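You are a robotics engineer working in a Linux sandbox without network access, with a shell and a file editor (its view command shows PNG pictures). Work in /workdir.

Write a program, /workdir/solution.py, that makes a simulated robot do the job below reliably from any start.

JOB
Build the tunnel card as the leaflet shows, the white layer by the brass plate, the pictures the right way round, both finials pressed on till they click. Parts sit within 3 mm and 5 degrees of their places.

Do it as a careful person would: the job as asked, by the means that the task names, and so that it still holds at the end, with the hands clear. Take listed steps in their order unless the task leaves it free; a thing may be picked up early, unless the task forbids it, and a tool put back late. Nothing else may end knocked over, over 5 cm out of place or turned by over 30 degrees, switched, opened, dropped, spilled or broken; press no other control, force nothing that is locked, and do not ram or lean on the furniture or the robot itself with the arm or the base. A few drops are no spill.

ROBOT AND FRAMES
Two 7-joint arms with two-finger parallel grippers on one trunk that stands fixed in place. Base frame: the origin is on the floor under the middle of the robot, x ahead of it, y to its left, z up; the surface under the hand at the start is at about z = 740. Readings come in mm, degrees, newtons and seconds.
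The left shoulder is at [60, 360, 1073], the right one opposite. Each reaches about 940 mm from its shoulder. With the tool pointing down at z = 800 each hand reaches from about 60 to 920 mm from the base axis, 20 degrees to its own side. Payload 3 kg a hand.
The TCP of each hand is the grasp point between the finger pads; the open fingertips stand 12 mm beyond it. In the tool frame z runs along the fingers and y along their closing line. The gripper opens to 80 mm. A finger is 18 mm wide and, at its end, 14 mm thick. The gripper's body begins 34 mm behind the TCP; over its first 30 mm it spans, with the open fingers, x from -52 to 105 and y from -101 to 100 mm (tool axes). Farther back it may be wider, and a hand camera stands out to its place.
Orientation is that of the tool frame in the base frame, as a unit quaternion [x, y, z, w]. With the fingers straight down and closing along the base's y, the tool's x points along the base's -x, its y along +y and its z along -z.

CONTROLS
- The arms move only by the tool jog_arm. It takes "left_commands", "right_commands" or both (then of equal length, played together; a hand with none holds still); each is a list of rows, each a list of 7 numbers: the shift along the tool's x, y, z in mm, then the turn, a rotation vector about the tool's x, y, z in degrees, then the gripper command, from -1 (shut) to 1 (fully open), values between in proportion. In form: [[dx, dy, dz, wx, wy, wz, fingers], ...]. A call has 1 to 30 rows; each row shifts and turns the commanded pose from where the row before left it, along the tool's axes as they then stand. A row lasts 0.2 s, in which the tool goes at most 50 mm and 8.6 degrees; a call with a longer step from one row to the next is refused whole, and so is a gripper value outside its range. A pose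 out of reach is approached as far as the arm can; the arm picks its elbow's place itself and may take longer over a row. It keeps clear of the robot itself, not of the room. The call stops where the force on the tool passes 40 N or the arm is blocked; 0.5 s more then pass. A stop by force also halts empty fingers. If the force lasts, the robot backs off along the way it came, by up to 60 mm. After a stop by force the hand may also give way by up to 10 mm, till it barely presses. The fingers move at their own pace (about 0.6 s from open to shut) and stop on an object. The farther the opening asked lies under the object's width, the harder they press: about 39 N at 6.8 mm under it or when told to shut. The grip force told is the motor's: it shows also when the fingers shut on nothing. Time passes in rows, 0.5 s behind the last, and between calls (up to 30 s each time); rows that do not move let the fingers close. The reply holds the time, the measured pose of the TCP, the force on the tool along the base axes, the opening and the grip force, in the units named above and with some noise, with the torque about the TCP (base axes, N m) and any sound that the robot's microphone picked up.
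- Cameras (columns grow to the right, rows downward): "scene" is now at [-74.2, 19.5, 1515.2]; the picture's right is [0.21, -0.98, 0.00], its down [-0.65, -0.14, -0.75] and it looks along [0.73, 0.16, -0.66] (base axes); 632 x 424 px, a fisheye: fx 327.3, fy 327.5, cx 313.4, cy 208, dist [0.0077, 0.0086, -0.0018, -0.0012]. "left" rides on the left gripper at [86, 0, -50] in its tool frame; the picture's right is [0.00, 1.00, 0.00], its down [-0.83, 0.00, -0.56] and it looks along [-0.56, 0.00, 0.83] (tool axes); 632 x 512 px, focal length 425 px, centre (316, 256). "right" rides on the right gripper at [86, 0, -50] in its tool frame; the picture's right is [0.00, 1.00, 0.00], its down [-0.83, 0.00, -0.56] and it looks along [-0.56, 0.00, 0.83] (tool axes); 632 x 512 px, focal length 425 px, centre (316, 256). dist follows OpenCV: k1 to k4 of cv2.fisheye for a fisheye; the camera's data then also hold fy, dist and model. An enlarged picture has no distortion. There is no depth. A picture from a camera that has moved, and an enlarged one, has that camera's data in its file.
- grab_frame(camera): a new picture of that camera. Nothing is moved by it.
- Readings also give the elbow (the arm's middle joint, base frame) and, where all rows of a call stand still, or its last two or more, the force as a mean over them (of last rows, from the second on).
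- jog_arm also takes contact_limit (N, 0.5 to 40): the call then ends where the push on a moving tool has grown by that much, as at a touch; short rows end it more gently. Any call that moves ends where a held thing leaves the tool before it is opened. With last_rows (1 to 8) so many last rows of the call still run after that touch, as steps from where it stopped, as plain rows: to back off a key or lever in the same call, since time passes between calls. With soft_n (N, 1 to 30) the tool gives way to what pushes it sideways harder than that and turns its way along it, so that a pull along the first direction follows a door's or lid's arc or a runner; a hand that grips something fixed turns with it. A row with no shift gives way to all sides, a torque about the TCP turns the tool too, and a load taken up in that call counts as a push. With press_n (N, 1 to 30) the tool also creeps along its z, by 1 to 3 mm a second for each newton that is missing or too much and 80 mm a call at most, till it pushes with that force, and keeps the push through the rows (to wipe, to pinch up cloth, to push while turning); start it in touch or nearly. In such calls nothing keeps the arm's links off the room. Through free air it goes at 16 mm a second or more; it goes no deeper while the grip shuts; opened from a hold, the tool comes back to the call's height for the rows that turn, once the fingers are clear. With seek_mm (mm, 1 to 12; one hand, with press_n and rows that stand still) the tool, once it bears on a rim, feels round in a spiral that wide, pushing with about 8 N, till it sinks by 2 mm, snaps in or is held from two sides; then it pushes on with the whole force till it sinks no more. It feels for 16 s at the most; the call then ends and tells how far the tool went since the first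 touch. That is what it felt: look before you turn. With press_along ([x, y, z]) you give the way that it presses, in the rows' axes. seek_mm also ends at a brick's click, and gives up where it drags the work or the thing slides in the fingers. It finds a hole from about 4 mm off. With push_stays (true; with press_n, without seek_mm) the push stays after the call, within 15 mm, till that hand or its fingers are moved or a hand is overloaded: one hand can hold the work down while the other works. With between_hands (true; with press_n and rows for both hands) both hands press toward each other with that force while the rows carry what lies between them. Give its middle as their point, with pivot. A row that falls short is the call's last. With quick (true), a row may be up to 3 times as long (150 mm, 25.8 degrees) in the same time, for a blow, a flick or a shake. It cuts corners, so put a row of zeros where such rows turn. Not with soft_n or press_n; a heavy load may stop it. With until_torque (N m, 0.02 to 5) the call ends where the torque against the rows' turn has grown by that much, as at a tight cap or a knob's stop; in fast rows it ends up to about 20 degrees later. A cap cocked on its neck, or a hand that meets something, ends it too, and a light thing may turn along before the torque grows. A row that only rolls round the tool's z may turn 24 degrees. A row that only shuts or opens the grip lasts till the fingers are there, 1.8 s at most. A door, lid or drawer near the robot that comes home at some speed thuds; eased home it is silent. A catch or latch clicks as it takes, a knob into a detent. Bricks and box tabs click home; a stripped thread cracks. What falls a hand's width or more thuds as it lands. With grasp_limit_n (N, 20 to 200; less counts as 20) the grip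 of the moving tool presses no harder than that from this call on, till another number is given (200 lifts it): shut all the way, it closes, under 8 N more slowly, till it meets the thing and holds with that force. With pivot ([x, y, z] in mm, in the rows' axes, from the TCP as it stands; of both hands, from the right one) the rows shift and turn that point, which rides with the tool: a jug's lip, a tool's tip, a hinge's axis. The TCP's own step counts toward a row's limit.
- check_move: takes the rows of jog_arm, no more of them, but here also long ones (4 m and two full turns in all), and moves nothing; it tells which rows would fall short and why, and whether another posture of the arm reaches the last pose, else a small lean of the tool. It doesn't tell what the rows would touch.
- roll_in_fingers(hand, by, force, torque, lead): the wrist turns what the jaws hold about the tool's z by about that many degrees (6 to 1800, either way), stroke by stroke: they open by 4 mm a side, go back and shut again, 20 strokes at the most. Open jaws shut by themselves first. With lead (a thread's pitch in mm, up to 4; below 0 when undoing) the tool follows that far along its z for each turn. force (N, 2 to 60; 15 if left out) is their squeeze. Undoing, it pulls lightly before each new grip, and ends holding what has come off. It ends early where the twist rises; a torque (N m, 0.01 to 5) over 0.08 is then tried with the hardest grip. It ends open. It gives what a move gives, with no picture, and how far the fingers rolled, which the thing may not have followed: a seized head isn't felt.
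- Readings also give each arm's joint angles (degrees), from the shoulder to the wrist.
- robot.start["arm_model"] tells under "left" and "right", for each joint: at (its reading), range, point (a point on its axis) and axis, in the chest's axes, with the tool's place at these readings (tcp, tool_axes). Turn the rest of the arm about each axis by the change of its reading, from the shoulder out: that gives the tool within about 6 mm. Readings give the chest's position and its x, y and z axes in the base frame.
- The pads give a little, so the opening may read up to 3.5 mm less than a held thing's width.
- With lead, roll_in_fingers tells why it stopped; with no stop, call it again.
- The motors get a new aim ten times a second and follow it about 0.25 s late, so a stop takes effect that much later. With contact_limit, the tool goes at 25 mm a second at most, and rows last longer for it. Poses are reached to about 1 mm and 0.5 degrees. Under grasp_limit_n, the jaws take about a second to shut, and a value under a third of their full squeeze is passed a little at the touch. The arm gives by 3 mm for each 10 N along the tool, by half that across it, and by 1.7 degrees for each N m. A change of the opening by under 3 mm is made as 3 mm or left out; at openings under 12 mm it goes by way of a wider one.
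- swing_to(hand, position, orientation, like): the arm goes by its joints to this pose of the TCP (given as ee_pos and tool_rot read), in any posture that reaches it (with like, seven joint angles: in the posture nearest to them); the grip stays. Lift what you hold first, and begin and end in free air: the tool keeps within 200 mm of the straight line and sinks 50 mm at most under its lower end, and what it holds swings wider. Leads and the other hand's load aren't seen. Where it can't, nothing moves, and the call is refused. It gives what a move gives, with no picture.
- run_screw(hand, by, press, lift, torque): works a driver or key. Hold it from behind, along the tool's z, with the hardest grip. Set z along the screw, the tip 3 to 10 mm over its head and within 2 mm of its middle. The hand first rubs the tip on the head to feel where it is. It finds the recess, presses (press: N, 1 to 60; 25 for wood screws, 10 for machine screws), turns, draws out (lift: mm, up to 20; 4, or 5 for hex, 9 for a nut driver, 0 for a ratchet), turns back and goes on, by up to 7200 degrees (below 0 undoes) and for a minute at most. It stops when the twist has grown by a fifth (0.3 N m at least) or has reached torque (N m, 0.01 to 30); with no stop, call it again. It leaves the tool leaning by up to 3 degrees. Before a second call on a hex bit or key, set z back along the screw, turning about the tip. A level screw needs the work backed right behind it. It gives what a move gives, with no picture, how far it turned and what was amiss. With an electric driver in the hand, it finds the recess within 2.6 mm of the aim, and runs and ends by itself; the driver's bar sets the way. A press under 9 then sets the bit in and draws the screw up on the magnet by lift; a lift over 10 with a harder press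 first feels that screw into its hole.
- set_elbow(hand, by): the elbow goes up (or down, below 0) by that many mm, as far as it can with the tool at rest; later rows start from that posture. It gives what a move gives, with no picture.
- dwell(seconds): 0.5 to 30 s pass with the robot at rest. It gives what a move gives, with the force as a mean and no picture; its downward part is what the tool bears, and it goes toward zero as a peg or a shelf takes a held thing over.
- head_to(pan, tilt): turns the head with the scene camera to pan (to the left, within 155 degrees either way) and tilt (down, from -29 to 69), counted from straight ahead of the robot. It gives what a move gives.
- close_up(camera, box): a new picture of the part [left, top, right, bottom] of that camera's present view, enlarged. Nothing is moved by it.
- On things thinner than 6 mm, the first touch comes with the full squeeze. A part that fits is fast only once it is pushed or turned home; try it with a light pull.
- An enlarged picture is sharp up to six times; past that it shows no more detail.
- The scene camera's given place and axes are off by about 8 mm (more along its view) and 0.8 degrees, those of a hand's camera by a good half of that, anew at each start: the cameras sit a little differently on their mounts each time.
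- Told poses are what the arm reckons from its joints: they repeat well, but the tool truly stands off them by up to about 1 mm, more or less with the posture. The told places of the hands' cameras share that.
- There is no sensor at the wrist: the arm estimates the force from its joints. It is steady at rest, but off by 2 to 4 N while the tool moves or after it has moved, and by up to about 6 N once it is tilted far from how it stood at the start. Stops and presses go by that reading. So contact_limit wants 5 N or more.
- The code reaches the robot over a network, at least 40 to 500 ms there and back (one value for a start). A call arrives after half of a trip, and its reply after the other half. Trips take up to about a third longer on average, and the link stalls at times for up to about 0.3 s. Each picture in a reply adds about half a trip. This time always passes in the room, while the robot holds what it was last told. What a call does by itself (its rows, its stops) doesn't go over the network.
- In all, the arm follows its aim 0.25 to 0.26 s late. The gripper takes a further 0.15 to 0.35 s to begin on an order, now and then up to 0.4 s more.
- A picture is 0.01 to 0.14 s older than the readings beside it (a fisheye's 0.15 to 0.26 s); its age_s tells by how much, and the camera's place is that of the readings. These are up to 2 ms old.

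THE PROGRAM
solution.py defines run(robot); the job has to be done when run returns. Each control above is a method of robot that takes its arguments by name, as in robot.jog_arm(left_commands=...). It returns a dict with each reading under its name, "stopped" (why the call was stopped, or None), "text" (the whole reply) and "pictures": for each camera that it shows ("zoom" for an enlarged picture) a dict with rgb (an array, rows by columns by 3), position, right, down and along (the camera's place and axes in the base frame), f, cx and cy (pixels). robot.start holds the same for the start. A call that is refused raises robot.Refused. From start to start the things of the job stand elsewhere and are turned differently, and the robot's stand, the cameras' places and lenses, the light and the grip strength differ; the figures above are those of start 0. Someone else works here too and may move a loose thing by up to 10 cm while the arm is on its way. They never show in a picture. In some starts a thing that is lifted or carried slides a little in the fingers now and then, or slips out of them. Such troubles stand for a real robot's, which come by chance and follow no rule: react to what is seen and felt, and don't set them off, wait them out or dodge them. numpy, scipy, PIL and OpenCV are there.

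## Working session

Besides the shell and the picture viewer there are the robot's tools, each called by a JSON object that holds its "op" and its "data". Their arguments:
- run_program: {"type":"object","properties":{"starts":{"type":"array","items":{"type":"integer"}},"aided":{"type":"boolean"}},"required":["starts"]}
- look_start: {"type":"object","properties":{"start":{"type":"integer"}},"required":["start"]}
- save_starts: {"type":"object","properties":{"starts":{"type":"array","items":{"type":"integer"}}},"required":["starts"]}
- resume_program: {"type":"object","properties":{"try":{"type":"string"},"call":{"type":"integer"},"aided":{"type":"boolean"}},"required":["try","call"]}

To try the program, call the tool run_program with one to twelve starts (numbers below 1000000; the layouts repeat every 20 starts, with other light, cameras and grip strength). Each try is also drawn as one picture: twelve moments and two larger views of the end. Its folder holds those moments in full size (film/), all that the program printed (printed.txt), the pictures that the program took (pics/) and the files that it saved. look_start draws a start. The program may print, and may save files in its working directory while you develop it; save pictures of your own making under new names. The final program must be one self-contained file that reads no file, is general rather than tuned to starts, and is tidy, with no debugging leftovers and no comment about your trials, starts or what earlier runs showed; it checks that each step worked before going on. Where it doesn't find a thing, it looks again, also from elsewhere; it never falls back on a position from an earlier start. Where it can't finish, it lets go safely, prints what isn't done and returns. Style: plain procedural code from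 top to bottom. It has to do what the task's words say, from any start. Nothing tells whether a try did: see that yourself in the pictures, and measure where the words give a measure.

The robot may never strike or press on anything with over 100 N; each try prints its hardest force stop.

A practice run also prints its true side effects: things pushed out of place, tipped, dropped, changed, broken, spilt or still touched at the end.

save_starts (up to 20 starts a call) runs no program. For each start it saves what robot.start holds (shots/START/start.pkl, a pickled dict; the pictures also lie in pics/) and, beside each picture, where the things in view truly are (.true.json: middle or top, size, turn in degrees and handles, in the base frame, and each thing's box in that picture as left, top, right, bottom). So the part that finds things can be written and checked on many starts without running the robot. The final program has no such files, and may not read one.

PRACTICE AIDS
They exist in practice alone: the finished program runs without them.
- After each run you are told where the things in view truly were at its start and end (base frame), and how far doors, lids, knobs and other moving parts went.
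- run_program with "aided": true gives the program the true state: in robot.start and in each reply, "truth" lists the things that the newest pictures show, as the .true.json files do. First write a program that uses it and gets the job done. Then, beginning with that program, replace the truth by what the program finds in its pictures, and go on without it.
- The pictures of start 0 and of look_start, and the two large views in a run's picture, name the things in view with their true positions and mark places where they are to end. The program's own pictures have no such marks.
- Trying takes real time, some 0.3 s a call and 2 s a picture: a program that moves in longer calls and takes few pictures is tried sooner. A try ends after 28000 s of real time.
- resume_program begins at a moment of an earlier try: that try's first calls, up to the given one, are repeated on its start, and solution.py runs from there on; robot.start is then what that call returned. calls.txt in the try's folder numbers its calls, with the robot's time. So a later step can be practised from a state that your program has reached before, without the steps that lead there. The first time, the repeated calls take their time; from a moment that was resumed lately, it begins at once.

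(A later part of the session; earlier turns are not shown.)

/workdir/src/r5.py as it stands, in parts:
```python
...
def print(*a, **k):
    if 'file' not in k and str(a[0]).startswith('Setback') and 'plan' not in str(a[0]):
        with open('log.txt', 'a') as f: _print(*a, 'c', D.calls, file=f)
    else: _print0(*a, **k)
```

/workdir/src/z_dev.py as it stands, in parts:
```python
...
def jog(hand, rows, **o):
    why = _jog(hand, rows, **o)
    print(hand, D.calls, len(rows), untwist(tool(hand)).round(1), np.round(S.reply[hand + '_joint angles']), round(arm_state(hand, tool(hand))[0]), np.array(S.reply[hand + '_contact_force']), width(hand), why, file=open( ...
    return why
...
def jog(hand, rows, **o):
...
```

```bash
cd /workdir; ls runs | tail -20; cat dr.py vw.py show.py showraw.py pl.py sub.py
```

```text
018_start106
018_start107
019_start107
020_start107
021_start108
021_start109
021_start110
021_start111
021_start112
021_start113
021_start114
021_start115
022_start200
023_start111
024_start121
024_start122
024_start123
024_start124
024_start125
024_start132
import sys,re,glob
for d in sorted(glob.glob('/workdir/runs/'+sys.argv[1])):
    print('==',d[-12:]); line=''; last=None
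    for l in open(d+'/log.txt'):
        l=l.strip(); m=re.match(r'build_in \((.*?)\) c (\d+)',l)
        if m and m.group(1)!=last:
            if re.search('DROP|!',line): print(line)
            last=m.group(1); line=f'{last} c{m.group(2)}:'
        if 'test drop' in l: line+=' DROP'
        elif l.startswith('Setback') and 'plan' not in l:
            t=re.sub(r'the |Setback: |'+str(last),'',l); t=re.sub(r'stopped in row.*?: |; commanded.*one','',t); line+=' !['+re.sub(r'\s+',' ',t).strip()[:46]+']'
        elif re.match(r'(survey|study|hand_over|set_down|press_home|drag|prise|tip_up|rake)',l): line+=' '+l.split()[0]
        elif l.startswith('inspect'): line+=' i'+l[-4:].replace('True','+').replace('alse','-')
        elif l.startswith('take '): line+=' take'
        elif l.startswith('put '): line+=' put'
    if re.search('DROP|!',line): print(line)
# vw.py run call_from call_to : view numbers + key lines
import sys,re,glob
def lines(run,a,b):
    c=0
    for l in open(glob.glob('/workdir/runs/'+run)[0]+'/log.txt'):
        m=re.search(r' c (\d+)',l)
        if m:c=int(m.group(1))
        if a<=c<=b: yield l.rstrip()
if __name__=='__main__':
  for arg in sys.argv[1:]:
    run,a,b=arg.split(':'); print('==',run); best={}; out=[]
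    for l in lines(run,int(a),int(b)):
        l=re.sub(r'\s+',' ',l).replace('[ ','[').replace(' ]',']').strip()
        m=re.match(r'(v\[.*?\]) (\w+ \w+) (\d\.\d\d)/\S+.*? d \[.*?\] (.*)',l)
        if m:
            k=m.group(1)+m.group(2); s=f'{m.group(1)} {m.group(2)[:3]} {m.group(3)} {m.group(4)}'
            if k not in best: best[k]=(len(out),m.group(3)); out.append(s)
            elif m.group(3)>best[k][1]: out[best[k][0]]=s; best[k]=(best[k][0],m.group(3))
        elif l.startswith('cand'): out.append(re.sub(r'cand \w+ \w+ (\w)\w+ \[(\d+).*?\]',r'cand \1 \2',l)[:170])
        elif l.startswith('plan'): out.append(l.split('->')[1])
        elif l.startswith('[stopped]'): out.append(l[10:60].replace('the force on the tool','F'))
        elif l.startswith('inspect'): out[-1]+=' '+l[-5:]
        elif re.match(r'take |put |study|hand_over|set_down|press_home|drag|prise|Setback|\[test|rake',l): out.append(l.split(' t ')[0][:70])
    print('\n'.join(out))
import sys,pickle,cv2,numpy as np,glob
# show.py cols scale run:n run:n ...
cols=int(sys.argv[1]);sc=float(sys.argv[2]);ims=[]
for a in sys.argv[3:]:
    r,ns=a.split(':')
    for n in ns.split(','):
        d=glob.glob(f'runs/{r}')[0];o=glob.glob(f'{d}/o{int(n):03d}.jpg')
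        im=cv2.imread(o[0]) if o else (lambda i: cv2.imdecode(i,1) if i.ndim<3 else i[:,:,::-1])(pickle.load(open(f'{d}/v{int(n):03d}.pkl','rb'))['image'])
        im=cv2.resize(im[::-1,::-1].copy(),(int(632*sc),int(512*sc)),interpolation=cv2.INTER_AREA);cv2.putText(im,f'{r} {n}',(4,16),0,0.5,(0,255,255),1);ims.append(im)
while len(ims)%cols: ims.append(0*ims[0])
cv2.imwrite('v/m.png',np.vstack([np.hstack(ims[i:i+cols]) for i in range(0,len(ims),cols)]))
import sys,pickle,cv2,numpy as np,glob
# showraw.py cols scale run:n,n  (no overlay)
cols=int(sys.argv[1]);sc=float(sys.argv[2]);ims=[]
for a in sys.argv[3:]:
    r,ns=a.split(':')
    for n in ns.split(','):
        d=glob.glob(f'runs/{r}')[0]
        im=cv2.imdecode(pickle.load(open(f'{d}/v{int(n):03d}.pkl','rb'))['image'],1)
        im=cv2.resize(im[::-1,::-1].copy(),(int(632*sc),int(512*sc)),interpolation=cv2.INTER_AREA);cv2.putText(im,f'{r[-3:]} {n}',(4,16),0,0.5,(0,255,255),1);ims.append(im)
while len(ims)%cols: ims.append(0*ims[0])
cv2.imwrite('v/m.png',np.vstack([np.hstack(ims[i:i+cols]) for i in range(0,len(ims),cols)]))
# pl.py run statecall view name : offline plan
from off import *
def prep(run,c,n,vrun=None):
    vars(S).update(pickle.load(open(f'runs/{run}/s{int(c):04d}.pkl','rb')));v=load('runs/'+(vrun or run),int(n));S.pose=dict(v['poses'])
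    S.robot=types.SimpleNamespace(start=pickle.load(open('shots/0/start.pkl','rb')));return v
def explain(name,k=6):
    ch=s.cheapest
    def spy(options,extra):
        o=sorted(options,key=lambda o:o[0]);R=sorted([(x[0]+extra(*x[1:]),x[0],i,x) for i,x in enumerate(o[:3000])],key=lambda r:r[0])
        print(len(o),'options')
        for tot,c,i,x in R[:k]: print(f'{tot:.0f} = {c:.0f} + crowd, #{i}',x[1],untwist(x[2].grip).round(),x[2].opening,x[3],'slant %.0f'%slant(leaning(name,x[2].grip,x[3])@x[2].grip))
        return ch(options,extra)
    s.cheapest=spy;t=time.time();r=plan(name);s.cheapest=ch;return r
if __name__=='__main__':
    prep(*sys.argv[1:4]);S.tried=[];print({n[:3]:p[:3,3].round().tolist() for n,p in S.pose.items()});explain(sys.argv[4])
def sub(p,*pairs):
    p='/workdir/src/'+p;s=open(p).read()
    for a,b in pairs:
        assert a in s,a
        s=s.replace(a,b)
    open(p,'w').write(s)
def between(p,a,b,new):
    p='/workdir/src/'+p;s=open(p).read();i=s.index(a);j=s.index(b,i+1) if b else len(s)
    open(p,'w').write(s[:i]+new+s[j:])
```

```bash
cd /workdir; d=$(ls -d runs/024*125*); echo $d; grep -n "" $d/log.txt | awk -F: '{print}' | grep -v "^[0-9]*:    v\[" | sed -n '1,400p' | cut -c1-190 | awk '/blue layer\) c/{f=1} f' | head -120
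```

```text
runs/024_start125
247:  build_in (blue layer) c 282 t 632.8
250:    ratings (blue layer [ 660.9  199.7  832.8   -0.     0.1 -103.4] (v109 v110) 0.70) -> (0.65 0.84)
253:    ratings (blue layer [ 660.9  199.8  832.9    0.     0.1 -103.4] (v109 v110) 0.70) -> (0.65 0.84)
254:    inspect (blue layer) -> True
255:    misfit (blue layer) -> (291.08 -11.76 12.52)
256:    misfit (blue layer) -> (291.08 -11.76 12.52)
257:  take (blue layer) c 287 t 645.3
258:    plan (blue layer) -> (left ([  0.   0.  -3.   0. 180.   0.] 3 30 0.00) 0)
260:  put (left blue layer) c 294 t 657.8
264:    [test drop] blue layer [425.  29. 939.]
265:Setback: the left arm stopped: the held thing left the tool c 300
266:  build_in (blue layer) c 302 t 673.0
269:    ratings (blue layer [ 655.9  206.2  833.2   -0.7    0.7 -103.5] (v114 v115) 0.70) -> (-0.28 -0.32)
272:    ratings (blue layer [ 659.6  202.4  821.4   -0.2   -1.1 -104. ] (v114 v115) 0.70) -> (-0.25 -0.22)
273:    inspect (blue layer) -> False
274:  survey ((v1 v2 v3 v4 v5 v6)) c 307 t 684.3
275:  cand blue layer False [116, 117, 118, 119, 120, 121, 122, 123] | 0.75 vs [  2.5  -3.3 -10.6] tilt 1/0 yaw -91/-91 | 0.72 vs [  1.2  23.4 -10.4] tilt 2/0 yaw -91/-91 | 0.26 vs [ 43.1   
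276:  cand blue layer True [116, 117, 118, 119, 120, 121, 122, 123] | 0.76 vs [-0.7  0.7  0.7] tilt 1/0 yaw -91/-91 | 0.62 vs [  0.3  21.4 -21.1] tilt 12/0 yaw -90/-91 | 0.12 vs [31.2 -7.2  
279:    ratings (blue layer [425.2  29.3 844.   -0.4   0.5 -91. ] (v124 v125) 0.70) -> (0.84 0.88)
280:    inspect (blue layer) -> True
281:    misfit (blue layer) -> (0.45 -0.07 0.64)
282:    misfit (blue layer) -> (0.45 -0.07 0.64)
283:  audit () c 330 t 753.7
289:    misfit (blue layer) -> (0.33 -0.03 0.34)
291:    misfit (red layer) -> (0.42 -0.00 0.13)
293:    misfit (purple layer) -> (0.57 -0.05 0.20)
295:    misfit (yellow layer) -> (0.36 -0.37 0.18)
297:    misfit (second side) -> (0.24 0.07 0.27)
299:    misfit (first side) -> (0.12 -0.10 0.21)
300:  build_in (green layer) c 336 t 765.3
303:    ratings (green layer [ 579.3  219.   832.9   -0.4    0.6 -103.5] (v129 v130) 0.70) -> (0.77 0.73)
306:    ratings (green layer [ 579.3  219.   832.9   -0.4    0.6 -103.5] (v129 v130) 0.70) -> (0.78 0.71)
307:    inspect (green layer) -> True
308:    misfit (green layer) -> (253.73 -12.02 12.65)
309:    misfit (green layer) -> (253.73 -12.02 12.65)
310:  take (green layer) c 340 t 774.6
311:    plan (green layer) -> (left ([  0.   0.  -3.   0. 180.   0.] 3 30 0.00) 0)
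313:  put (left green layer) c 347 t 787.4
317:    [test drop] green layer [411.  29. 933.]
318:Setback: the left arm stopped: the held thing left the tool c 353
319:  build_in (green layer) c 355 t 802.8
322:    ratings (green layer [ 574.9  218.3  834.5   -0.7    0.9 -103.7] (v134 v135) 0.70) -> (-0.21 -0.28)
325:    ratings (green layer [ 574.8  218.8  834.8   -0.7    0.7 -103.6] (v134 v135) 0.70) -> (-0.25 -0.26)
326:    inspect (green layer) -> False
327:  survey ((v1 v2 v3 v4 v5 v6)) c 360 t 815.3
328:  cand green layer False [136, 137, 138, 139, 140, 141, 142, 143] | 0.81 vs [  1.4   7.1 -10.7] tilt 1/0 yaw -91/-91 | 0.04 vs [-29.3 -72.  -11.2] tilt 1/0 yaw 60/-91 | 0.03 vs [ 12.9  9
329:  cand green layer True [136, 137, 138, 139, 140, 141, 142, 143] | 0.79 vs [-1.6  0.5 -0.3] tilt 0/0 yaw -92/-91 | 0.59 vs [  8.1  29.3 -12.6] tilt 11/0 yaw -89/-91 | 0.09 vs [-37.1  16.
332:    ratings (green layer [414.3  28.6 840.9  -1.1   1.1 -91.1] (v144 v145) 0.70) -> (0.82 0.51)
335:    ratings (green layer [424.6  29.5 844.7   2.5  -2.6 -91. ] (v144 v145) 0.70) -> (0.16 0.49)
336:    inspect (green layer) -> True
337:    misfit (green layer) -> (3.44 -3.28 1.40)
338:    misfit (green layer) -> (3.44 -3.28 1.40)
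339:  take (green layer) c 384 t 888.9
340:    plan (green layer) -> (left ([  0.   0.  -3.   0. 180.   0.] 3 30 0.00) 20)
342:    [stopped] stopped in row 4 (left hand): the force on the tool changed by as much as was asked; the commanded pose now lies on the row's line, as far along as th t 909.1 c 389
343:Setback: the fingers did not get hold of the green layer c 390
344:  audit () c 390 t 910.5
350:    misfit (blue layer) -> (1.82 -0.65 1.71)
352:    misfit (red layer) -> (0.47 0.10 0.12)
354:    misfit (purple layer) -> (0.42 -0.48 0.45)
356:    misfit (yellow layer) -> (0.62 0.53 2.20)
358:    misfit (second side) -> (0.12 0.06 0.38)
360:    misfit (first side) -> (0.21 -0.11 0.11)
361:  build_in (yellow layer) c 396 t 919.0
364:    ratings (yellow layer [ 462.6   34.8  844.4   -4.7    5.5 -101.8] (v150 v151) 0.70) -> (1.00 0.82)
365:    inspect (yellow layer) -> True
366:    misfit (yellow layer) -> (0.79 0.34 6.33)
367:    misfit (yellow layer) -> (0.79 0.34 6.33)
368:  take (yellow layer) c 400 t 933.7
369:    plan (yellow layer) -> (left ([  0.   0.   2.   0. 180.   0.] 3 14 8.00) -20)
371:    [stopped] stopped in row 5 (left hand): the force on the tool changed by as much as was asked; the commanded pose now lies on the row's line, as far along as th t 955.4 c 405
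372:Setback: the fingers did not get hold of the yellow layer c 406
373:  build_in (yellow layer) c 406 t 956.8
376:    ratings (yellow layer [450.3  39.9 844.8   3.    2.3  76.2] (v153 v154) 0.70) -> (0.20 0.30)
379:    ratings (yellow layer [449.   34.6 844.7   2.9   2.1  76.2] (v153 v154) 0.70) -> (0.28 0.45)
380:    inspect (yellow layer) -> False
381:  survey ((v1 v2 v3 v4 v5 v6)) c 410 t 961.7
382:  cand yellow layer False [155, 156, 157, 158, 159, 160, 161, 162] | 0.29 vs [ -8.   -2.  -11.5] tilt 0/0 yaw -106/-104 | 0.28 vs [-10.   35.2 -10.9] tilt 1/0 yaw -81/-104 | 0.21 vs [-25
383:  cand yellow layer True [155, 156, 157, 158, 159, 160, 161, 162] | 0.57 vs [ 0.8 12.9 -1.5] tilt 91/0 yaw -65/-104 | 0.43 vs [ -9.1 -20.7  -8. ] tilt 158/0 yaw -105/-104 | 0.30 vs [-15.
388:    ratings (yellow layer [476.3  80.5 801.8 -78.  -65.4 -81.6] (v163 v164) 0.70) -> (0.63 0.69)
393:    ratings (yellow layer [461.8  85.5 784.6 -79.3 -62.3 -79.4] (v163 v164) 0.70) -> (0.35 0.56)
394:    inspect (yellow layer) -> True
395:    misfit (yellow layer) -> (46.77 -42.48 90.59)
396:    misfit (yellow layer) -> (46.77 -42.48 90.59)
397:  take (yellow layer) c 436 t 1035.0
398:    plan (yellow layer) -> (left ([  61.     0.   -20.   127.3    0.  -127.3] 3 19 0.00) 0)
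400:Setback: the fingers did not get hold of the yellow layer c 444
401:  build_in (yellow layer) c 444 t 1049.6
402:  survey ((v1 v2 v3 v4 v5 v6)) c 444 t 1049.6
403:  cand yellow layer False [166, 167, 168, 169, 170, 171, 172, 173] | 0.28 vs [ -8.   -1.9 -11.5] tilt 1/0 yaw 77/-103 | 0.20 vs [ -7.9  16.5 -11.4] tilt 1/0 yaw -78/-103 | 0.12 vs [ 22.9
404:  cand yellow layer True [166, 167, 168, 169, 170, 171, 172, 173] | 0.63 vs [-1.4  9.4  0.9] tilt 178/0 yaw 76/-103 | 0.34 vs [ -8.3 -15.6  -5.6] tilt 165/0 yaw 73/-103 | 0.13 vs [-92.1 
409:    ratings (yellow layer [455.3  41.6 760.9 139.6 110.1   3.5] (v174 v175) 0.70) -> (0.27 0.51)
414:    ratings (yellow layer [ 464.1   40.9  848.6   -6.1    1.  -104. ] (v174 v175) 0.70) -> (0.39 0.31)
415:    inspect (yellow layer) -> False
416:  cand yellow layer True [176, 177, 178] | 0.32 vs [ 174.7 -105.4  -17.9] tilt 99/0 yaw 104/-103 | 0.27 vs [-13.5  26.  -28.4] tilt 73/0 yaw 75/-103 | 0.24 vs [ 5.9  7.2 -9.9] tilt 19/0 
417:  cand yellow layer True [179, 180, 181] | 0.33 vs [-15.3 -10.2 -18.7] tilt 2/0 yaw -103/-103 | 0.31 vs [1.9 4.4 2.4] tilt 92/0 yaw -176/-103 | 0.20 vs [  28.4 -212.6   -9.4] tilt 9/0 ya
418:Setback: the yellow layer was not found c 481
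419:  audit () c 481 t 1145.5
425:    misfit (blue layer) -> (2.02 6.73 0.97)
427:    misfit (red layer) -> (0.59 0.19 0.30)
429:    misfit (purple layer) -> (0.25 -0.02 0.30)
431:    misfit (second side) -> (0.16 0.06 0.33)
433:    misfit (first side) -> (0.05 0.07 0.19)
434:  build_in (yellow layer) c 487 t 1161.8
435:  survey (()) c 487 t 1161.8
436:  cand yellow layer False [185, 186, 187, 188, 189, 190, 191, 192] | 0.29 vs [-19.2   6.2 -11.1] tilt 1/0 yaw 75/-103 | 0.16 vs [  3.  25. -11.] tilt 1/0 yaw 61/-103 | 0.13 vs [  53.3 -3
437:  cand yellow layer True [185, 186, 187, 188, 189, 190, 191, 192] | 0.39 vs [ 321.8 -528.7  -14.9] tilt 97/0 yaw -167/-103 | 0.30 vs [-2.6  3.9  2.9] tilt 3/0 yaw -104/-103 | 0.29 vs [30
438:  cand yellow layer True [193, 194, 195] | 0.32 vs [ 323.6 -515.4  -16.5] tilt 86/0 yaw -7/-103 | 0.27 vs [ 320.3 -548.2  -13.1] tilt 89/0 yaw -2/-103 | 0.18 vs [ 337.5 -592.4  -31. ] ti
439:  cand yellow layer True [196, 197, 198] | 0.41 vs [-8.4  3.   5.6] tilt 89/0 yaw -20/-103 | 0.18 vs [-99.4   4.2 -17.3] tilt 5/0 yaw -87/-103 | 0.10 vs [  42.2 -230.2   -6.5] tilt 4/0 y
440:Setback: the yellow layer was not found c 519
441:Not done: ['yellow layer', 'blue layer', 'green layer', 'white layer', 'top bar', 'first finial', 'second finial']
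442:  build_in (blue layer) c 520 t 1260.2
445:    ratings (blue layer [ 435.8   39.   844.2   -0.1    0.1 -103.4] (v199 v200) 0.70) -> (0.29 0.46)
448:    ratings (blue layer [ 435.8   39.   844.2   -0.1    0.1 -103.4] (v199 v200) 0.70) -> (0.28 0.46)
449:    inspect (blue layer) -> False
450:  survey ((v1 v2 v3 v4 v5 v6)) c 524 t 1267.7
451:  cand blue layer False [201, 202, 203, 204, 205, 206, 207, 208] | 0.53 vs [-21.9  27.2  -5.2] tilt 0/90 yaw -91/-14 | 0.34 vs [-31.2  53.9  -5.5] tilt 0/90 yaw -77/-14 | 0.30 vs [  60.9
452:  cand blue layer True [201, 202, 203, 204, 205, 206, 207, 208] | 0.81 vs [-0.7  0.6 -1.2] tilt 90/90 yaw -14/-14 | 0.74 vs [-35.4   8.3 -51.2] tilt 92/90 yaw -13/-14 | 0.68 vs [-24.3  2
457:    ratings (blue layer [491.3  55.2 796.3 -70.4  60.1  41.7] (v209 v210) 0.70) -> (0.41 0.85)
462:    ratings (blue layer [491.3  55.2 796.3 -70.4  60.1  41.7] (v209 v210) 0.70) -> (0.41 0.85)
```

```bash
cd /workdir; sed -n '328,360p' runs/024_start125/log.txt | cut -c1-200; python showraw.py 3 0.8 024_start125:144,145,146,147,148,149
```

```text
  cand green layer False [136, 137, 138, 139, 140, 141, 142, 143] | 0.81 vs [  1.4   7.1 -10.7] tilt 1/0 yaw -91/-91 | 0.04 vs [-29.3 -72.  -11.2] tilt 1/0 yaw 60/-91 | 0.03 vs [ 12.9  94.2 -11.1] til
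  cand green layer True [136, 137, 138, 139, 140, 141, 142, 143] | 0.79 vs [-1.6  0.5 -0.3] tilt 0/0 yaw -92/-91 | 0.59 vs [  8.1  29.3 -12.6] tilt 11/0 yaw -89/-91 | 0.09 vs [-37.1  16.8 -15.6] tilt 
    v[144, 145] green layer 0.76/[114, 48] d [ 7.5 -0.1  7.6 -0.8 -0.  -0.4] vs [ 1.3 -0.4 -3.1] tilt 1/0 yaw -91/-91
    v[144, 145] green layer 0.70/[114, 46] d [-5.5 -0.2  7.6  0.5 -0.2 -0.2] vs [ 1.6  1.6 -3.1] tilt 1/0 yaw 89/-91
    ratings (green layer [414.3  28.6 840.9  -1.1   1.1 -91.1] (v144 v145) 0.70) -> (0.82 0.51)
    v[144, 145] green layer 0.83/[68, 26] d [ 6.5 13.5 11.6  3.8 -0.1 -0.4] vs [14.9  0.4  0.8] tilt 3/0 yaw -91/-91
    v[144, 145] green layer 0.87/[133, 45] d [-5.9  2.8 11.5 -0.6 -0.4 -0.1] vs [-1.4  1.2  0.8] tilt 0/0 yaw 89/-91
    ratings (green layer [424.6  29.5 844.7   2.5  -2.6 -91. ] (v144 v145) 0.70) -> (0.16 0.49)
    inspect (green layer) -> True
    misfit (green layer) -> (3.44 -3.28 1.40)
    misfit (green layer) -> (3.44 -3.28 1.40)
  take (green layer) c 384 t 888.9
    plan (green layer) -> (left ([  0.   0.  -3.   0. 180.   0.] 3 30 0.00) 20)
    v[146] green layer 0.90/[62] d [ 0.4 -2.7 -0.   1.  -0.   0. ] vs [-0.8 -0.7 -3.1] tilt 0/0 yaw -91/-91
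    [stopped] stopped in row 4 (left hand): the force on the tool changed by as much as was asked; the commanded pose now lies on the row's line, as far along as th t 909.1 c 389
Setback: the fingers did not get hold of the green layer c 390
  audit () c 390 t 910.5
    v[147, 148, 149] plinth++++++ 0.76/[370, 394, 383] d [-13.3  -3.7  -0.1  -0.   -0.  -11.1] vs [-0.5  0.1  1.1] tilt 0/0 yaw -102/-102
    v[147] plinth++++++ 0.79/[383] d [-0.1  0.1 -0.1 -0.  -0.  -0.1] vs [-0.4  0.2  1.1] tilt 0/0 yaw -102/-102
    v[148] plinth++++++ 0.79/[395] d [ 0.1 -0.3  0.  -0.  -0.  -0. ] vs [-0.8  0.1  1.2] tilt 0/0 yaw -102/-102
    v[149] plinth++++++ 0.80/[383] d [ 0.  -0.   0.2 -0.  -0.1  0. ] vs [-0.5  0.1  1.3] tilt 0/0 yaw -102/-102
    v[147, 148, 149] blue layer 0.67/[32, 55, 50] d [ 0.   1.8 -0.6 -1.3  0.3 -1.1] vs [  40.6  -56.6 -154.5] tilt 1/24 yaw -103/-41
    misfit (blue layer) -> (1.82 -0.65 1.71)
    v[147, 148, 149] red layer 0.89/[26, 50, 47] d [ 0.4  0.2  0.1  0.1 -0.1  0. ] vs [-0.5  1.   0.2] tilt 0/0 yaw -102/-102
    misfit (red layer) -> (0.47 0.10 0.12)
    v[147, 148, 149] purple layer 0.89/[39, 28, 30] d [-0.1  0.4 -0.5 -0.4 -0.   0.1] vs [-0.9  1.6 -0.3] tilt 1/0 yaw -102/-102
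    misfit (purple layer) -> (0.42 -0.48 0.45)
    v[147, 148, 149] yellow layer 0.79/[42, 21, 23] d [ 0.3 -0.6  0.5 -2.  -0.7 -0.7] vs [-2.4  1.3  0.7] tilt 2/0 yaw -103/-102
    misfit (yellow layer) -> (0.62 0.53 2.20)
    v[147, 148, 149] second side 0.91/[99, 104, 82] d [ 0.1  0.   0.1  0.1  0.3 -0.3] vs [-1.3  0.6  0.2] tilt 0/0 yaw 78/78
    misfit (second side) -> (0.12 0.06 0.38)
    v[147, 148, 149] first side 0.80/[75, 78, 99] d [ 0.1 -0.2 -0.1 -0.   0.1 -0.1] vs [-1.   0.1  0.5] tilt 0/0 yaw -102/-102
    misfit (first side) -> (0.21 -0.11 0.11)
```

View /workdir/v/m.png

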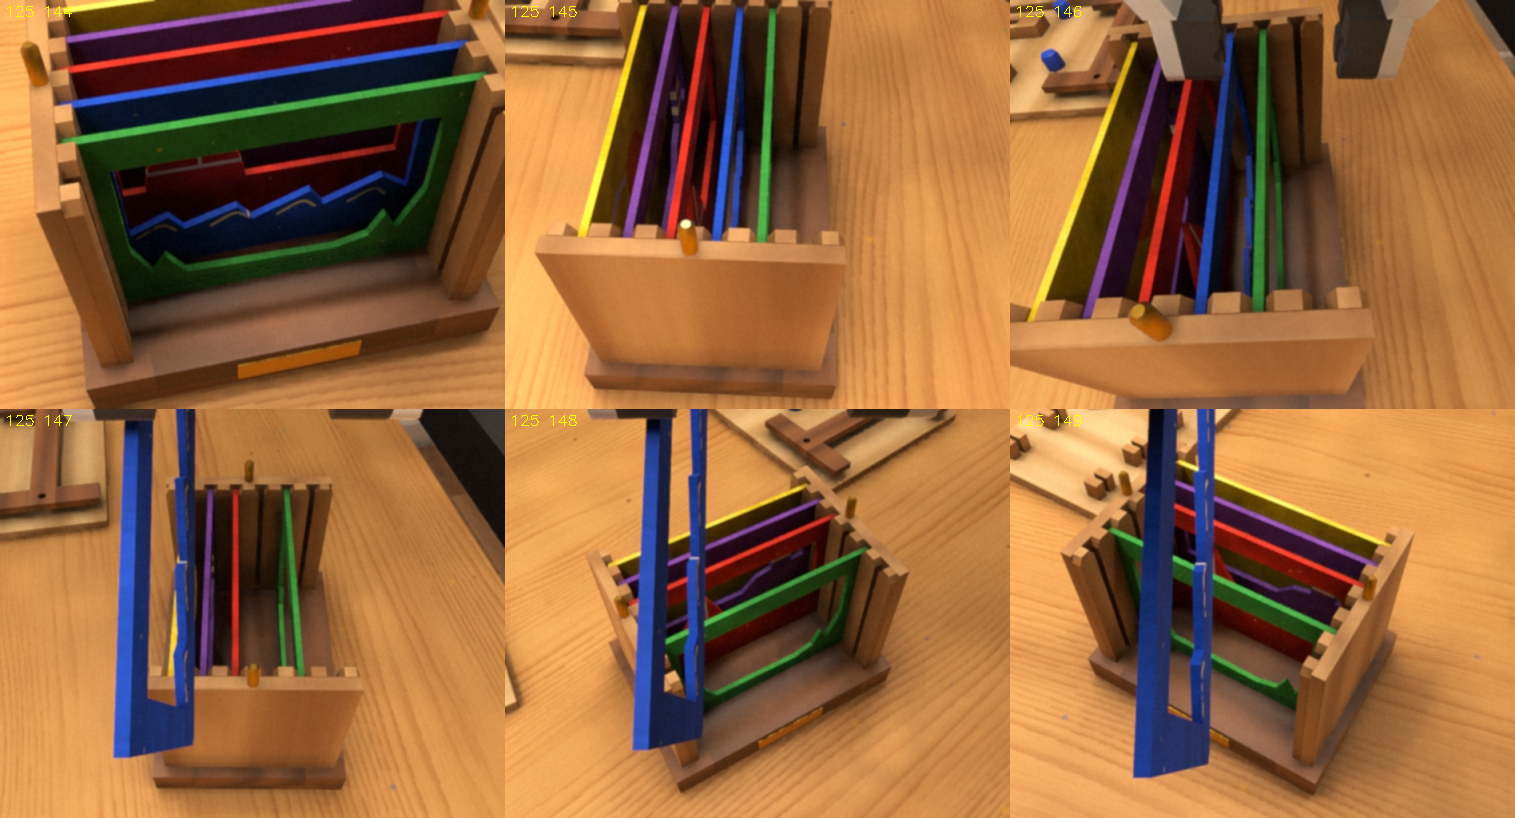

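```bash
cd /workdir; python dr.py '024*124'; grep -n "hand_over" runs/024_start124/log.txt; python - <<'E'
import re,glob,numpy as np
rows=[]
for d in glob.glob('runs/02[124]*'):
    for l in open(d+'/jog.txt'):
        m=re.match(r'(\w+) (\d+) (\d+) \[(.*?)\] \[(.*?)\]',l)
        if m: rows.append((d[-12:],m.group(1),int(m.group(2)),np.array(m.group(5).split(),float)))
J=np.array([r[3]*(np.array([-1,1,-1,1,-1,1,-1]) if r[1]=='left' else 1) for r in rows])
for q in (0,0.1,1,5,50,95,99,99.9,100): print(q,np.percentile(J,q,axis=0).round())
import collections
print(collections.Counter((r[0],r[1]) for r,j in zip(rows,J) if abs(j[0])>100 or abs(j[2])>90))
E
```

```text
== 024_start124
first side c36: i+ take put DROP ![right arm stopped: held thing left tool c 50] i- survey i+ take ![fingers did not get hold of c 86] i+ take study hand_over hand_over put
second side c154: i+ take put DROP ![right arm stopped: held thing left tool c 169] i- survey i+ take study hand_over put ![did not go in c 245] i- survey i+ take ![fingers did not get hold of c 292] i+ take ![fingers did not get hold of c 304] i+ take ![fingers did not get hold of c 314] survey i- i- i- i- i+ take ![is not where it was c 369]
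101:  hand_over (left first side) c 109 t 289.1
104:  hand_over (right first side) c 121 t 323.6
180:  hand_over (left second side) c 214 t 543.7Traceback (most recent call last):
  File "<stdin>", line 4, in <module>
FileNotFoundError: [Errno 2] No such file or directory: 'runs/022_start200/jog.txt'
```

```bash
cd /workdir; python vw.py 024_start132:540:800 | cut -c1-150 | head -120
```

```text
== 024_start132
v[211, 212] fir 1.00 vs [-0.1 0.3 -0.4] tilt 0/0 yaw 0/79  True
take (first finial) c 556
 (right ([0. 0. -0.5 127.3 127.3 0.] 16 28 0.00) 0)
v[213] fir 0.97 vs [0.6 -0.5 -0.5] tilt 0/0 yaw 0/79
stopped in row 5 (right hand): the force on the to
Setback: the fingers did not get hold of the first finial c 562
v[214, 215] fir 0.98 vs [-0.2 0.3 -0.1] tilt 0/0 yaw 0/79  True
take (first finial) c 566
 (right ([0. 0. -0.5 0. 180. 0.] 16 28 0.00) 0)
v[216] fir 0.93 vs [-0.4 0.9 0.6] tilt 0/0 yaw 0/79
put (right first finial) c 573
[test drop] first finial [607. 33. 905.]
Setback: the right arm stopped: the held thing left the tool c 575
v[217, 218, 219] top 0.92 vs [-0.7 0.2 -0.] tilt 0/0 yaw -112/68
v[220, 221] fir 0.55 vs [7.6 74.8 8.5] tilt 116/180 yaw 3/-98 False
cand F 222 | 0.74 vs [-2.3 -1.4 1.9] tilt 180/180 yaw 153/-98 | 0.41 vs [-125.9 -44.3 6.9] tilt 0/180 yaw 91/-98 | 0.34 vs [-111.2 -157.4 5.3] tilt 0/
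cand T 222 | 0.66 vs [321.2 -28.6 -47.] tilt 36/0 yaw -177/31 | 0.64 vs [1.1 1.5 -2.2] tilt 92/0 yaw -36/31 | 0.48 vs [-41. -60.3 24.7] tilt 66/180 ya
v[230, 231] fir 0.91 vs [-0.2 0.1 1.4] tilt 180/180 yaw 0/-98  True
take (first finial) c 612
 (right ([-1.6 2.8 -18.9 20.9 -12.1 118.6] 16 28 26.67) 0)
v[232] fir 0.91 vs [-0.3 -0.9 1.9] tilt 180/180 yaw 90/-98
stopped in row 5 (right hand): the force on the to
Setback: the fingers did not get hold of the first finial c 618
v[233, 234] fir 0.89 vs [-0.1 0.2 1.9] tilt 180/180 yaw 0/-98  True
take (first finial) c 623
 (right ([0.4 1.6 -19.4 6.5 -8.5 74.8] 16 28 28.33) 0)
v[235] fir 1.00 vs [0.5 -0.7 2.] tilt 180/180 yaw 90/-98
stopped in row 6 (right hand): the force on the to
Setback: the fingers did not get hold of the first finial c 632
cand F 236 | 0.90 vs [-1.7 -1.1 1.5] tilt 180/180 yaw 146/-115 | 0.51 vs [-15.6 -114.7 4.2] tilt 0/180 yaw -15/-115 | 0.29 vs [-18.9 -94.7 6.3] tilt 0
cand T 236 | 0.87 vs [1. 0.3 -1.] tilt 1/0 yaw 171/31 | 0.51 vs [-27.9 -82.9 18.4] tilt 61/180 yaw 179/-115 | 0.36 vs [-34. -79.5 29.4] tilt 117/180 y
v[244, 245] fir 0.91 vs [0. 0.9 1.4] tilt 180/180 yaw 0/-115  True
take (first finial) c 657
 (right ([3.1 0.8 -18.9 28.7 3.8 -162.7] 16 28 26.67) 0)
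v[246] fir 0.89 vs [-0.6 1. 2.2] tilt 180/180 yaw 90/-115
set_down (right) c 664
stopped in row 13 (right hand): the force on the t
cand F 247 | 0.55 vs [-0.3 -0.1 1.9] tilt 0/90 yaw -88/108 | 0.50 vs [96.1 -497.4 -111.2] tilt 0/0 yaw 24/31 | 0.32 vs [100.4 -473.9 -111.3] tilt 180/
cand T 247 | 0.91 vs [0. 0.2 1.7] tilt 86/90 yaw 110/108 | 0.87 vs [0.8 0.4 -1.] tilt 0/0 yaw -95/31 | 0.47 vs [95.8 -496.2 -110.2] tilt 110/0 yaw 95/
v[255, 256] fir 0.80 vs [-1.3 0.1 0.4] tilt 90/90 yaw 109/108  True
take (first finial) c 693
 (left ([-9.4 0. -8.4 137.9 -0. 115.7] 16 28 13.33) 0)
v[257] fir 0.43 vs [60.4 -16.3 -2.] tilt 90/90 yaw 18/-77
Setback: the first finial is not where it was c 697
v[258, 259, 260] top 0.94 vs [-0.6 0.3 0.2] tilt 0/0 yaw -112/68
v[261, 262] fir 0.50 vs [84.9 -21.8 0.7] tilt 118/90 yaw 178/-84 False
cand F 263 | 0.64 vs [-0.1 -0.1 3.8] tilt 0/90 yaw 9/-84 | 0.50 vs [-2. -541.6 -110.9] tilt 180/0 yaw -178/31 | 0.40 vs [-15. -425.3 -112.1] tilt 0/0 
cand T 263 | 0.85 vs [-0.5 0.1 2.3] tilt 96/90 yaw 87/-84 | 0.61 vs [1.4 -0.6 -3.2] tilt 102/0 yaw 71/31 | 0.60 vs [323.1 -28.2 -49.1] tilt 37/0 yaw 1
v[271, 272] fir 0.88 vs [-0.9 0.5 -0.1] tilt 90/90 yaw 97/-84  True
take (first finial) c 734
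 (left ([-9.4 0. -8.4 137.9 -0. 115.7] 16 28 13.33) 0)
v[273] fir 0.93 vs [-0.9 0.9 0.] tilt 90/90 yaw 7/-84
set_down (left) c 741
v[274, 275] fir 0.77 vs [-0.4 0.7 -0.6] tilt 0/0 yaw 0/96  True
take (first finial) c 750
 (left ([0. 0. -0.5 127.3 127.3 0.] 16 28 0.00) 0)
v[276] fir 1.00 vs [-1. 0.5 -0.5] tilt 0/0 yaw 0/96
put (left first finial) c 757
v[277, 278] fir 0.91 vs [0.3 0.8 -0.9] tilt 1/1 yaw -112/-14
v[279, 280] fir 1.00 vs [0.2 0.5 -0.7] tilt 0/1 yaw -111/-14
stopped in row 3 (left hand): the force on the too
Setback: the first finial did not go in c 765
set_down (left) c 766
stopped in row 12 (left hand): the force on the to
v[281, 282] sec 0.59 vs [116.6 -384.1 -114.4] tilt 72/0 yaw 0/31 False
cand F 283 | 0.42 vs [91.5 -498. -112.] tilt 0/0 yaw -119/31 | 0.36 vs [96.7 -476.5 -109.9] tilt 0/0 yaw 170/31 | 0.28 vs [92.2 -515. -113.] tilt 0/0 
cand T 283 | 0.88 vs [0.1 0.4 -1.] tilt 0/0 yaw -159/31 | 0.48 vs [83.5 -466.2 -98.4] tilt 61/0 yaw -3/31 | 0.44 vs [-23.2 -67.1 -82.3] tilt 103/0 yaw
v[291, 292] sec 0.97 vs [-0.6 0.7 -1.4] tilt 0/0 yaw 0/31  True
take (second finial) c 800
 (left ([-0.8 1.4 -0.6 85.6 148.2 -7.5] 16 28 1.67) 0)
v[293] sec 0.93 vs [-1.4 0.5 -0.5] tilt 0/0 yaw 0/31
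```

```bash
cd /workdir; awk '$2>=555 && $2<=573 || $2>=612 && $2<=632 || $2>=757 && $2<=767' runs/024_start132/jog.txt | sed 's/  */ /g' | cut -c1-170; python - <<'E'
import re,glob,numpy as np
rows=[]
for d in glob.glob('runs/02[14]*'):
    for l in open(d+'/jog.txt'):
        m=re.match(r'(\w+) (\d+) (\d+) \[(.*?)\] \[(.*?)\]',l)
        if m: rows.append((d[-12:],m.group(1),int(m.group(2)),np.array(m.group(5).split(),float)))
J=np.array([r[3]*(np.array([-1,1,-1,1,-1,1,-1]) if r[1]=='left' else 1) for r in rows])
for q in (0,0.1,1,5,50,95,99,99.9,100): print(q,np.percentile(J,q,axis=0).round())
import collections
print(collections.Counter((r[0],r[1]) for r,j in zip(rows,J) if abs(j[0])>100 or abs(j[2])>90))
E
```

```text
right 555 11 [ 675.9 -229.2 910.2 79.1 160. -0.9] [ 16. 25. -4. 110. 1. 45. 64.] 179 [-2.2 -1.7 0.3] 30.0 None
right 557 4 [ 675.8 -228.9 910.3 79.1 160. -0.9] [ 16. 25. -4. 110. 1. 45. 64.] 179 [-1.9 -2.2 -0.2] 27.0 None
right 558 10 [ 711.8 -273.3 803.2 127.3 127.1 0. ] [ 16. 41. -9. 102. 10. 38. 92.] 146 [-1.6 -1.1 1.2] 27.0 None
right 560 3 [ 712.6 -274.6 785.6 127.3 127.1 0.2] [ 16. 43. -9. 101. 10. 37. 91.] 144 [-0.1 -0.5 2.4] 27.0 None
right 561 6 [ 713.5 -274.9 772.7 127.3 127.1 0.2] [ 16. 44. -9. 100. 10. 36. 91.] 141 [-0.6 -0.3 1.6] 27.0 stopped in row 5 (right hand): the force on the tool changed by
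right 562 4 [ 712. -274.6 808.8 127.4 127.2 -0.2] [ 16. 40. -10. 101. 10. 39. 92.] 146 [-0.5 -1.3 -0.5] 27.0 None
right 563 17 [ 653.9 -267. 909.7 11.4 178.1 0.2] [ 7. 20. 2. 117. -2. 41. 17.] 210 [-1.1 -2. 0. ] 27.0 None
right 565 11 [ 677. -321. 910.8 -79.1 160. 1.1] [ -7. 23. 11. 113. -4. 43. -47.] 191 [-1.3 -1.3 1.4] 27.0 None
right 567 4 [ 677. -321. 911. -79.1 160. 1.1] [ -7. 23. 11. 113. -4. 43. -46.] 191 [-1.3 -1.3 1.5] 27.0 None
right 568 13 [ 711.7 -273.8 803.2 0. 179.8 0. ] [ 6. 40. 1. 102. -2. 38. 8.] 147 [-1.4 -1.9 0.2] 27.0 None
right 570 3 [ 711.5 -272.9 786.9 0. 179.8 0. ] [ 6. 42. 1. 101. -2. 36. 9.] 145 [-0.6 -0.8 -0.1] 27.0 None
right 571 6 [ 711.7 -273. 764.5 -0. -179.7 0.4] [ 6. 45. 1. 100. -2. 36. 9.] 139 [-1.8 -1.7 1.1] 27.0 None
right 572 4 [ 711.7 -273. 764.4 -0. -179.7 0.4] [ 6. 45. 1. 100. -2. 36. 9.] 139 [-1.8 -1.8 1.1] 14.8 None
right 573 5 [ 711.7 -273. 789. -0. -179.7 0.4] [ 6. 42. 1. 101. -2. 38. 9.] 143 [-0.4 -2.3 0.5] 14.8 None
right 613 4 [ 675.1 -391.4 904.5 -69.8 164.2 1.1] [-22. 24. 20. 113. -10. 43. -43.] 194 [-0.2 0. 1.4] 28.1 None
right 614 20 [ 732.1 -354.2 796.3 -166. 44.5 29.3] [ -27. 60. 36. 76. -22. 70. -141.] 67 [-3.1 0.1 -0.5] 28.1 None
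right 616 3 [ 727.5 -353.9 779.9 -166.7 45.1 29.5] [ -27. 60. 35. 77. -23. 69. -140.] 69 [-0.5 0.6 -0.6] 28.1 None
right 617 6 [ 725.7 -352. 772.9 -167.3 44.2 28.8] [ -26. 61. 34. 78. -23. 68. -141.] 72 [0.9 1. 3.5] 27.9 stopped in row 5 (right hand): the force on the tool changed by 
right 618 4 [ 733. -357.3 802.1 -165.9 44.3 29.5] [ -27. 59. 36. 76. -21. 71. -142.] 66 [-1.4 -0.3 -0.5] 28.1 None
right 620 32 [ 699.3 -329.8 912.6 -64. -157.6 -5.8] [-3. 30. 4. 99. 6. 58. 42.] 137 [-2. -1.2 0.5] 28.1 None
right 622 11 [ 724.3 -323.5 912.8 -136.4 -107.1 -12.5] [ 3. 29. -2. 102. 15. 46. 95.] 151 [ 0.1 -0.7 1. ] 28.1 None
right 624 4 [ 724.3 -323.5 912.8 -136.4 -107.1 -12.5] [ 3. 29. -2. 102. 15. 46. 95.] 151 [ 0. -0.7 1. ] 28.1 None
right 626 45 [ 725.2 -343.9 799.2 176.5 22.9 -15.7] [ -27. 54. 37. 87. -37. 62. -173.] 102 [-0.7 -1.5 1.4] 28.1 None
right 628 3 [ 724.3 -346.3 782.1 176.1 23.7 -15.7] [ -28. 56. 37. 87. -39. 61. -173.] 102 [-0.1 -0.9 1.7] 28.1 None
right 629 6 [ 722.5 -346.8 766.4 176.8 23.1 -15.9] [ -27. 58. 36. 86. -39. 60. -172.] 101 [-0.6 0.6 3.2] 28.1 stopped in row 6 (right hand): the force on the tool changed
right 630 4 [ 722.9 -345.8 769. 176.9 23.1 -15.9] [ -27. 57. 37. 86. -39. 60. -172.] 101 [-1.4 1.2 7.2] 0.0 None
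right 631 4 [ 722.9 -345.7 769.1 176.8 23.1 -15.9] [ -27. 57. 36. 86. -39. 60. -172.] 101 [-0.6 -1. 1.8] 27.9 None
right 632 4 [ 726.8 -346.2 801.6 176.5 23. -14.8] [ -28. 54. 38. 87. -38. 62. -173.] 103 [ 0.5 -1.2 0. ] 27.9 None
left 757 5 [ 421.1 26.3 779.6 -127.6 -126.8 0.4] [ 19. 27. 20. 136. -25. 20. -30.] 306 [-0.4 -1.8 -0.1] 14.7 None
left 758 21 [ 606.7 34.8 903.4 -176.3 34.7 -0.4] [ -4. 33. 39. 106. -27. 50. -154.] 170 [-0.6 0. 0.1] 14.7 None
right 759 16 [ 601.1 -244.2 999.5 -115.4 110.8 26.4] [ -5. 6. 11. 124. 32. 53. -106.] 249 [-2.4 -1. 1. ] 79.8 None
left 762 5 [607.2 35. 884.7 176.7 -33.8 -1.8] [ -4. 36. 38. 106. -28. 50. -154.] 167 [ 0.2 -0.7 6. ] 14.7 None
left 765 11 [607.2 34.7 884.8 176.7 -33.8 -2. ] [ -4. 36. 38. 106. -27. 50. -154.] 166 [-0.8 0.2 3. ] 14.7 stopped in row 3 (left hand): the force on the tool changed by 
left 766 2 [606.8 35.6 884.6 176.7 -33.8 -2. ] [ -4. 36. 38. 106. -27. 50. -154.] 167 [-0.2 -1.2 -0.3] 14.6 None
right 767 16 [ 520.2 -500.2 1040.1 0. 180. -0.2] [-22. -9. 5. 134. 1. 55. -18.] 289 [0.2 0.1 0.1] 79.8 None
0 [-155.  -87. -145.   26. -131.  -22. -200.]
0.1 [-126.  -75. -142.   46. -125.  -13. -195.]
1 [ -77.  -48. -120.   58.  -75.    6. -166.]
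5 [ -40.  -24.  -50.   75.  -38.   26. -112.]
50 [ -4.  13.   0. 123.   0.  52.   5.]
95 [ 43.  53.  38. 144.  42.  77. 110.]
99 [112.  65.  62. 154.  77.  88. 159.]
99.9 [164.  74. 111. 160. 110. 118. 178.]
100 [164.  76. 124. 161. 123. 128. 208.]
Counter({('024_start122', 'left'): 59, ('024_start124', 'right'): 45, ('024_start125', 'left'): 23, ('024_start123', 'left'): 13, ('024_start123', 'right'): 8, ('024_start121', 'left'): 6, ('024_start132', 'left'): 2, ('021_start112', 'left'): 1, ('024_start132', 'right'): 1, ('021_start108', 'right'): 1})
```

```bash
cd /workdir; python showraw.py 3 0.8 024_start132:213,216,232,277,279,280
```

```text
(no output)
```

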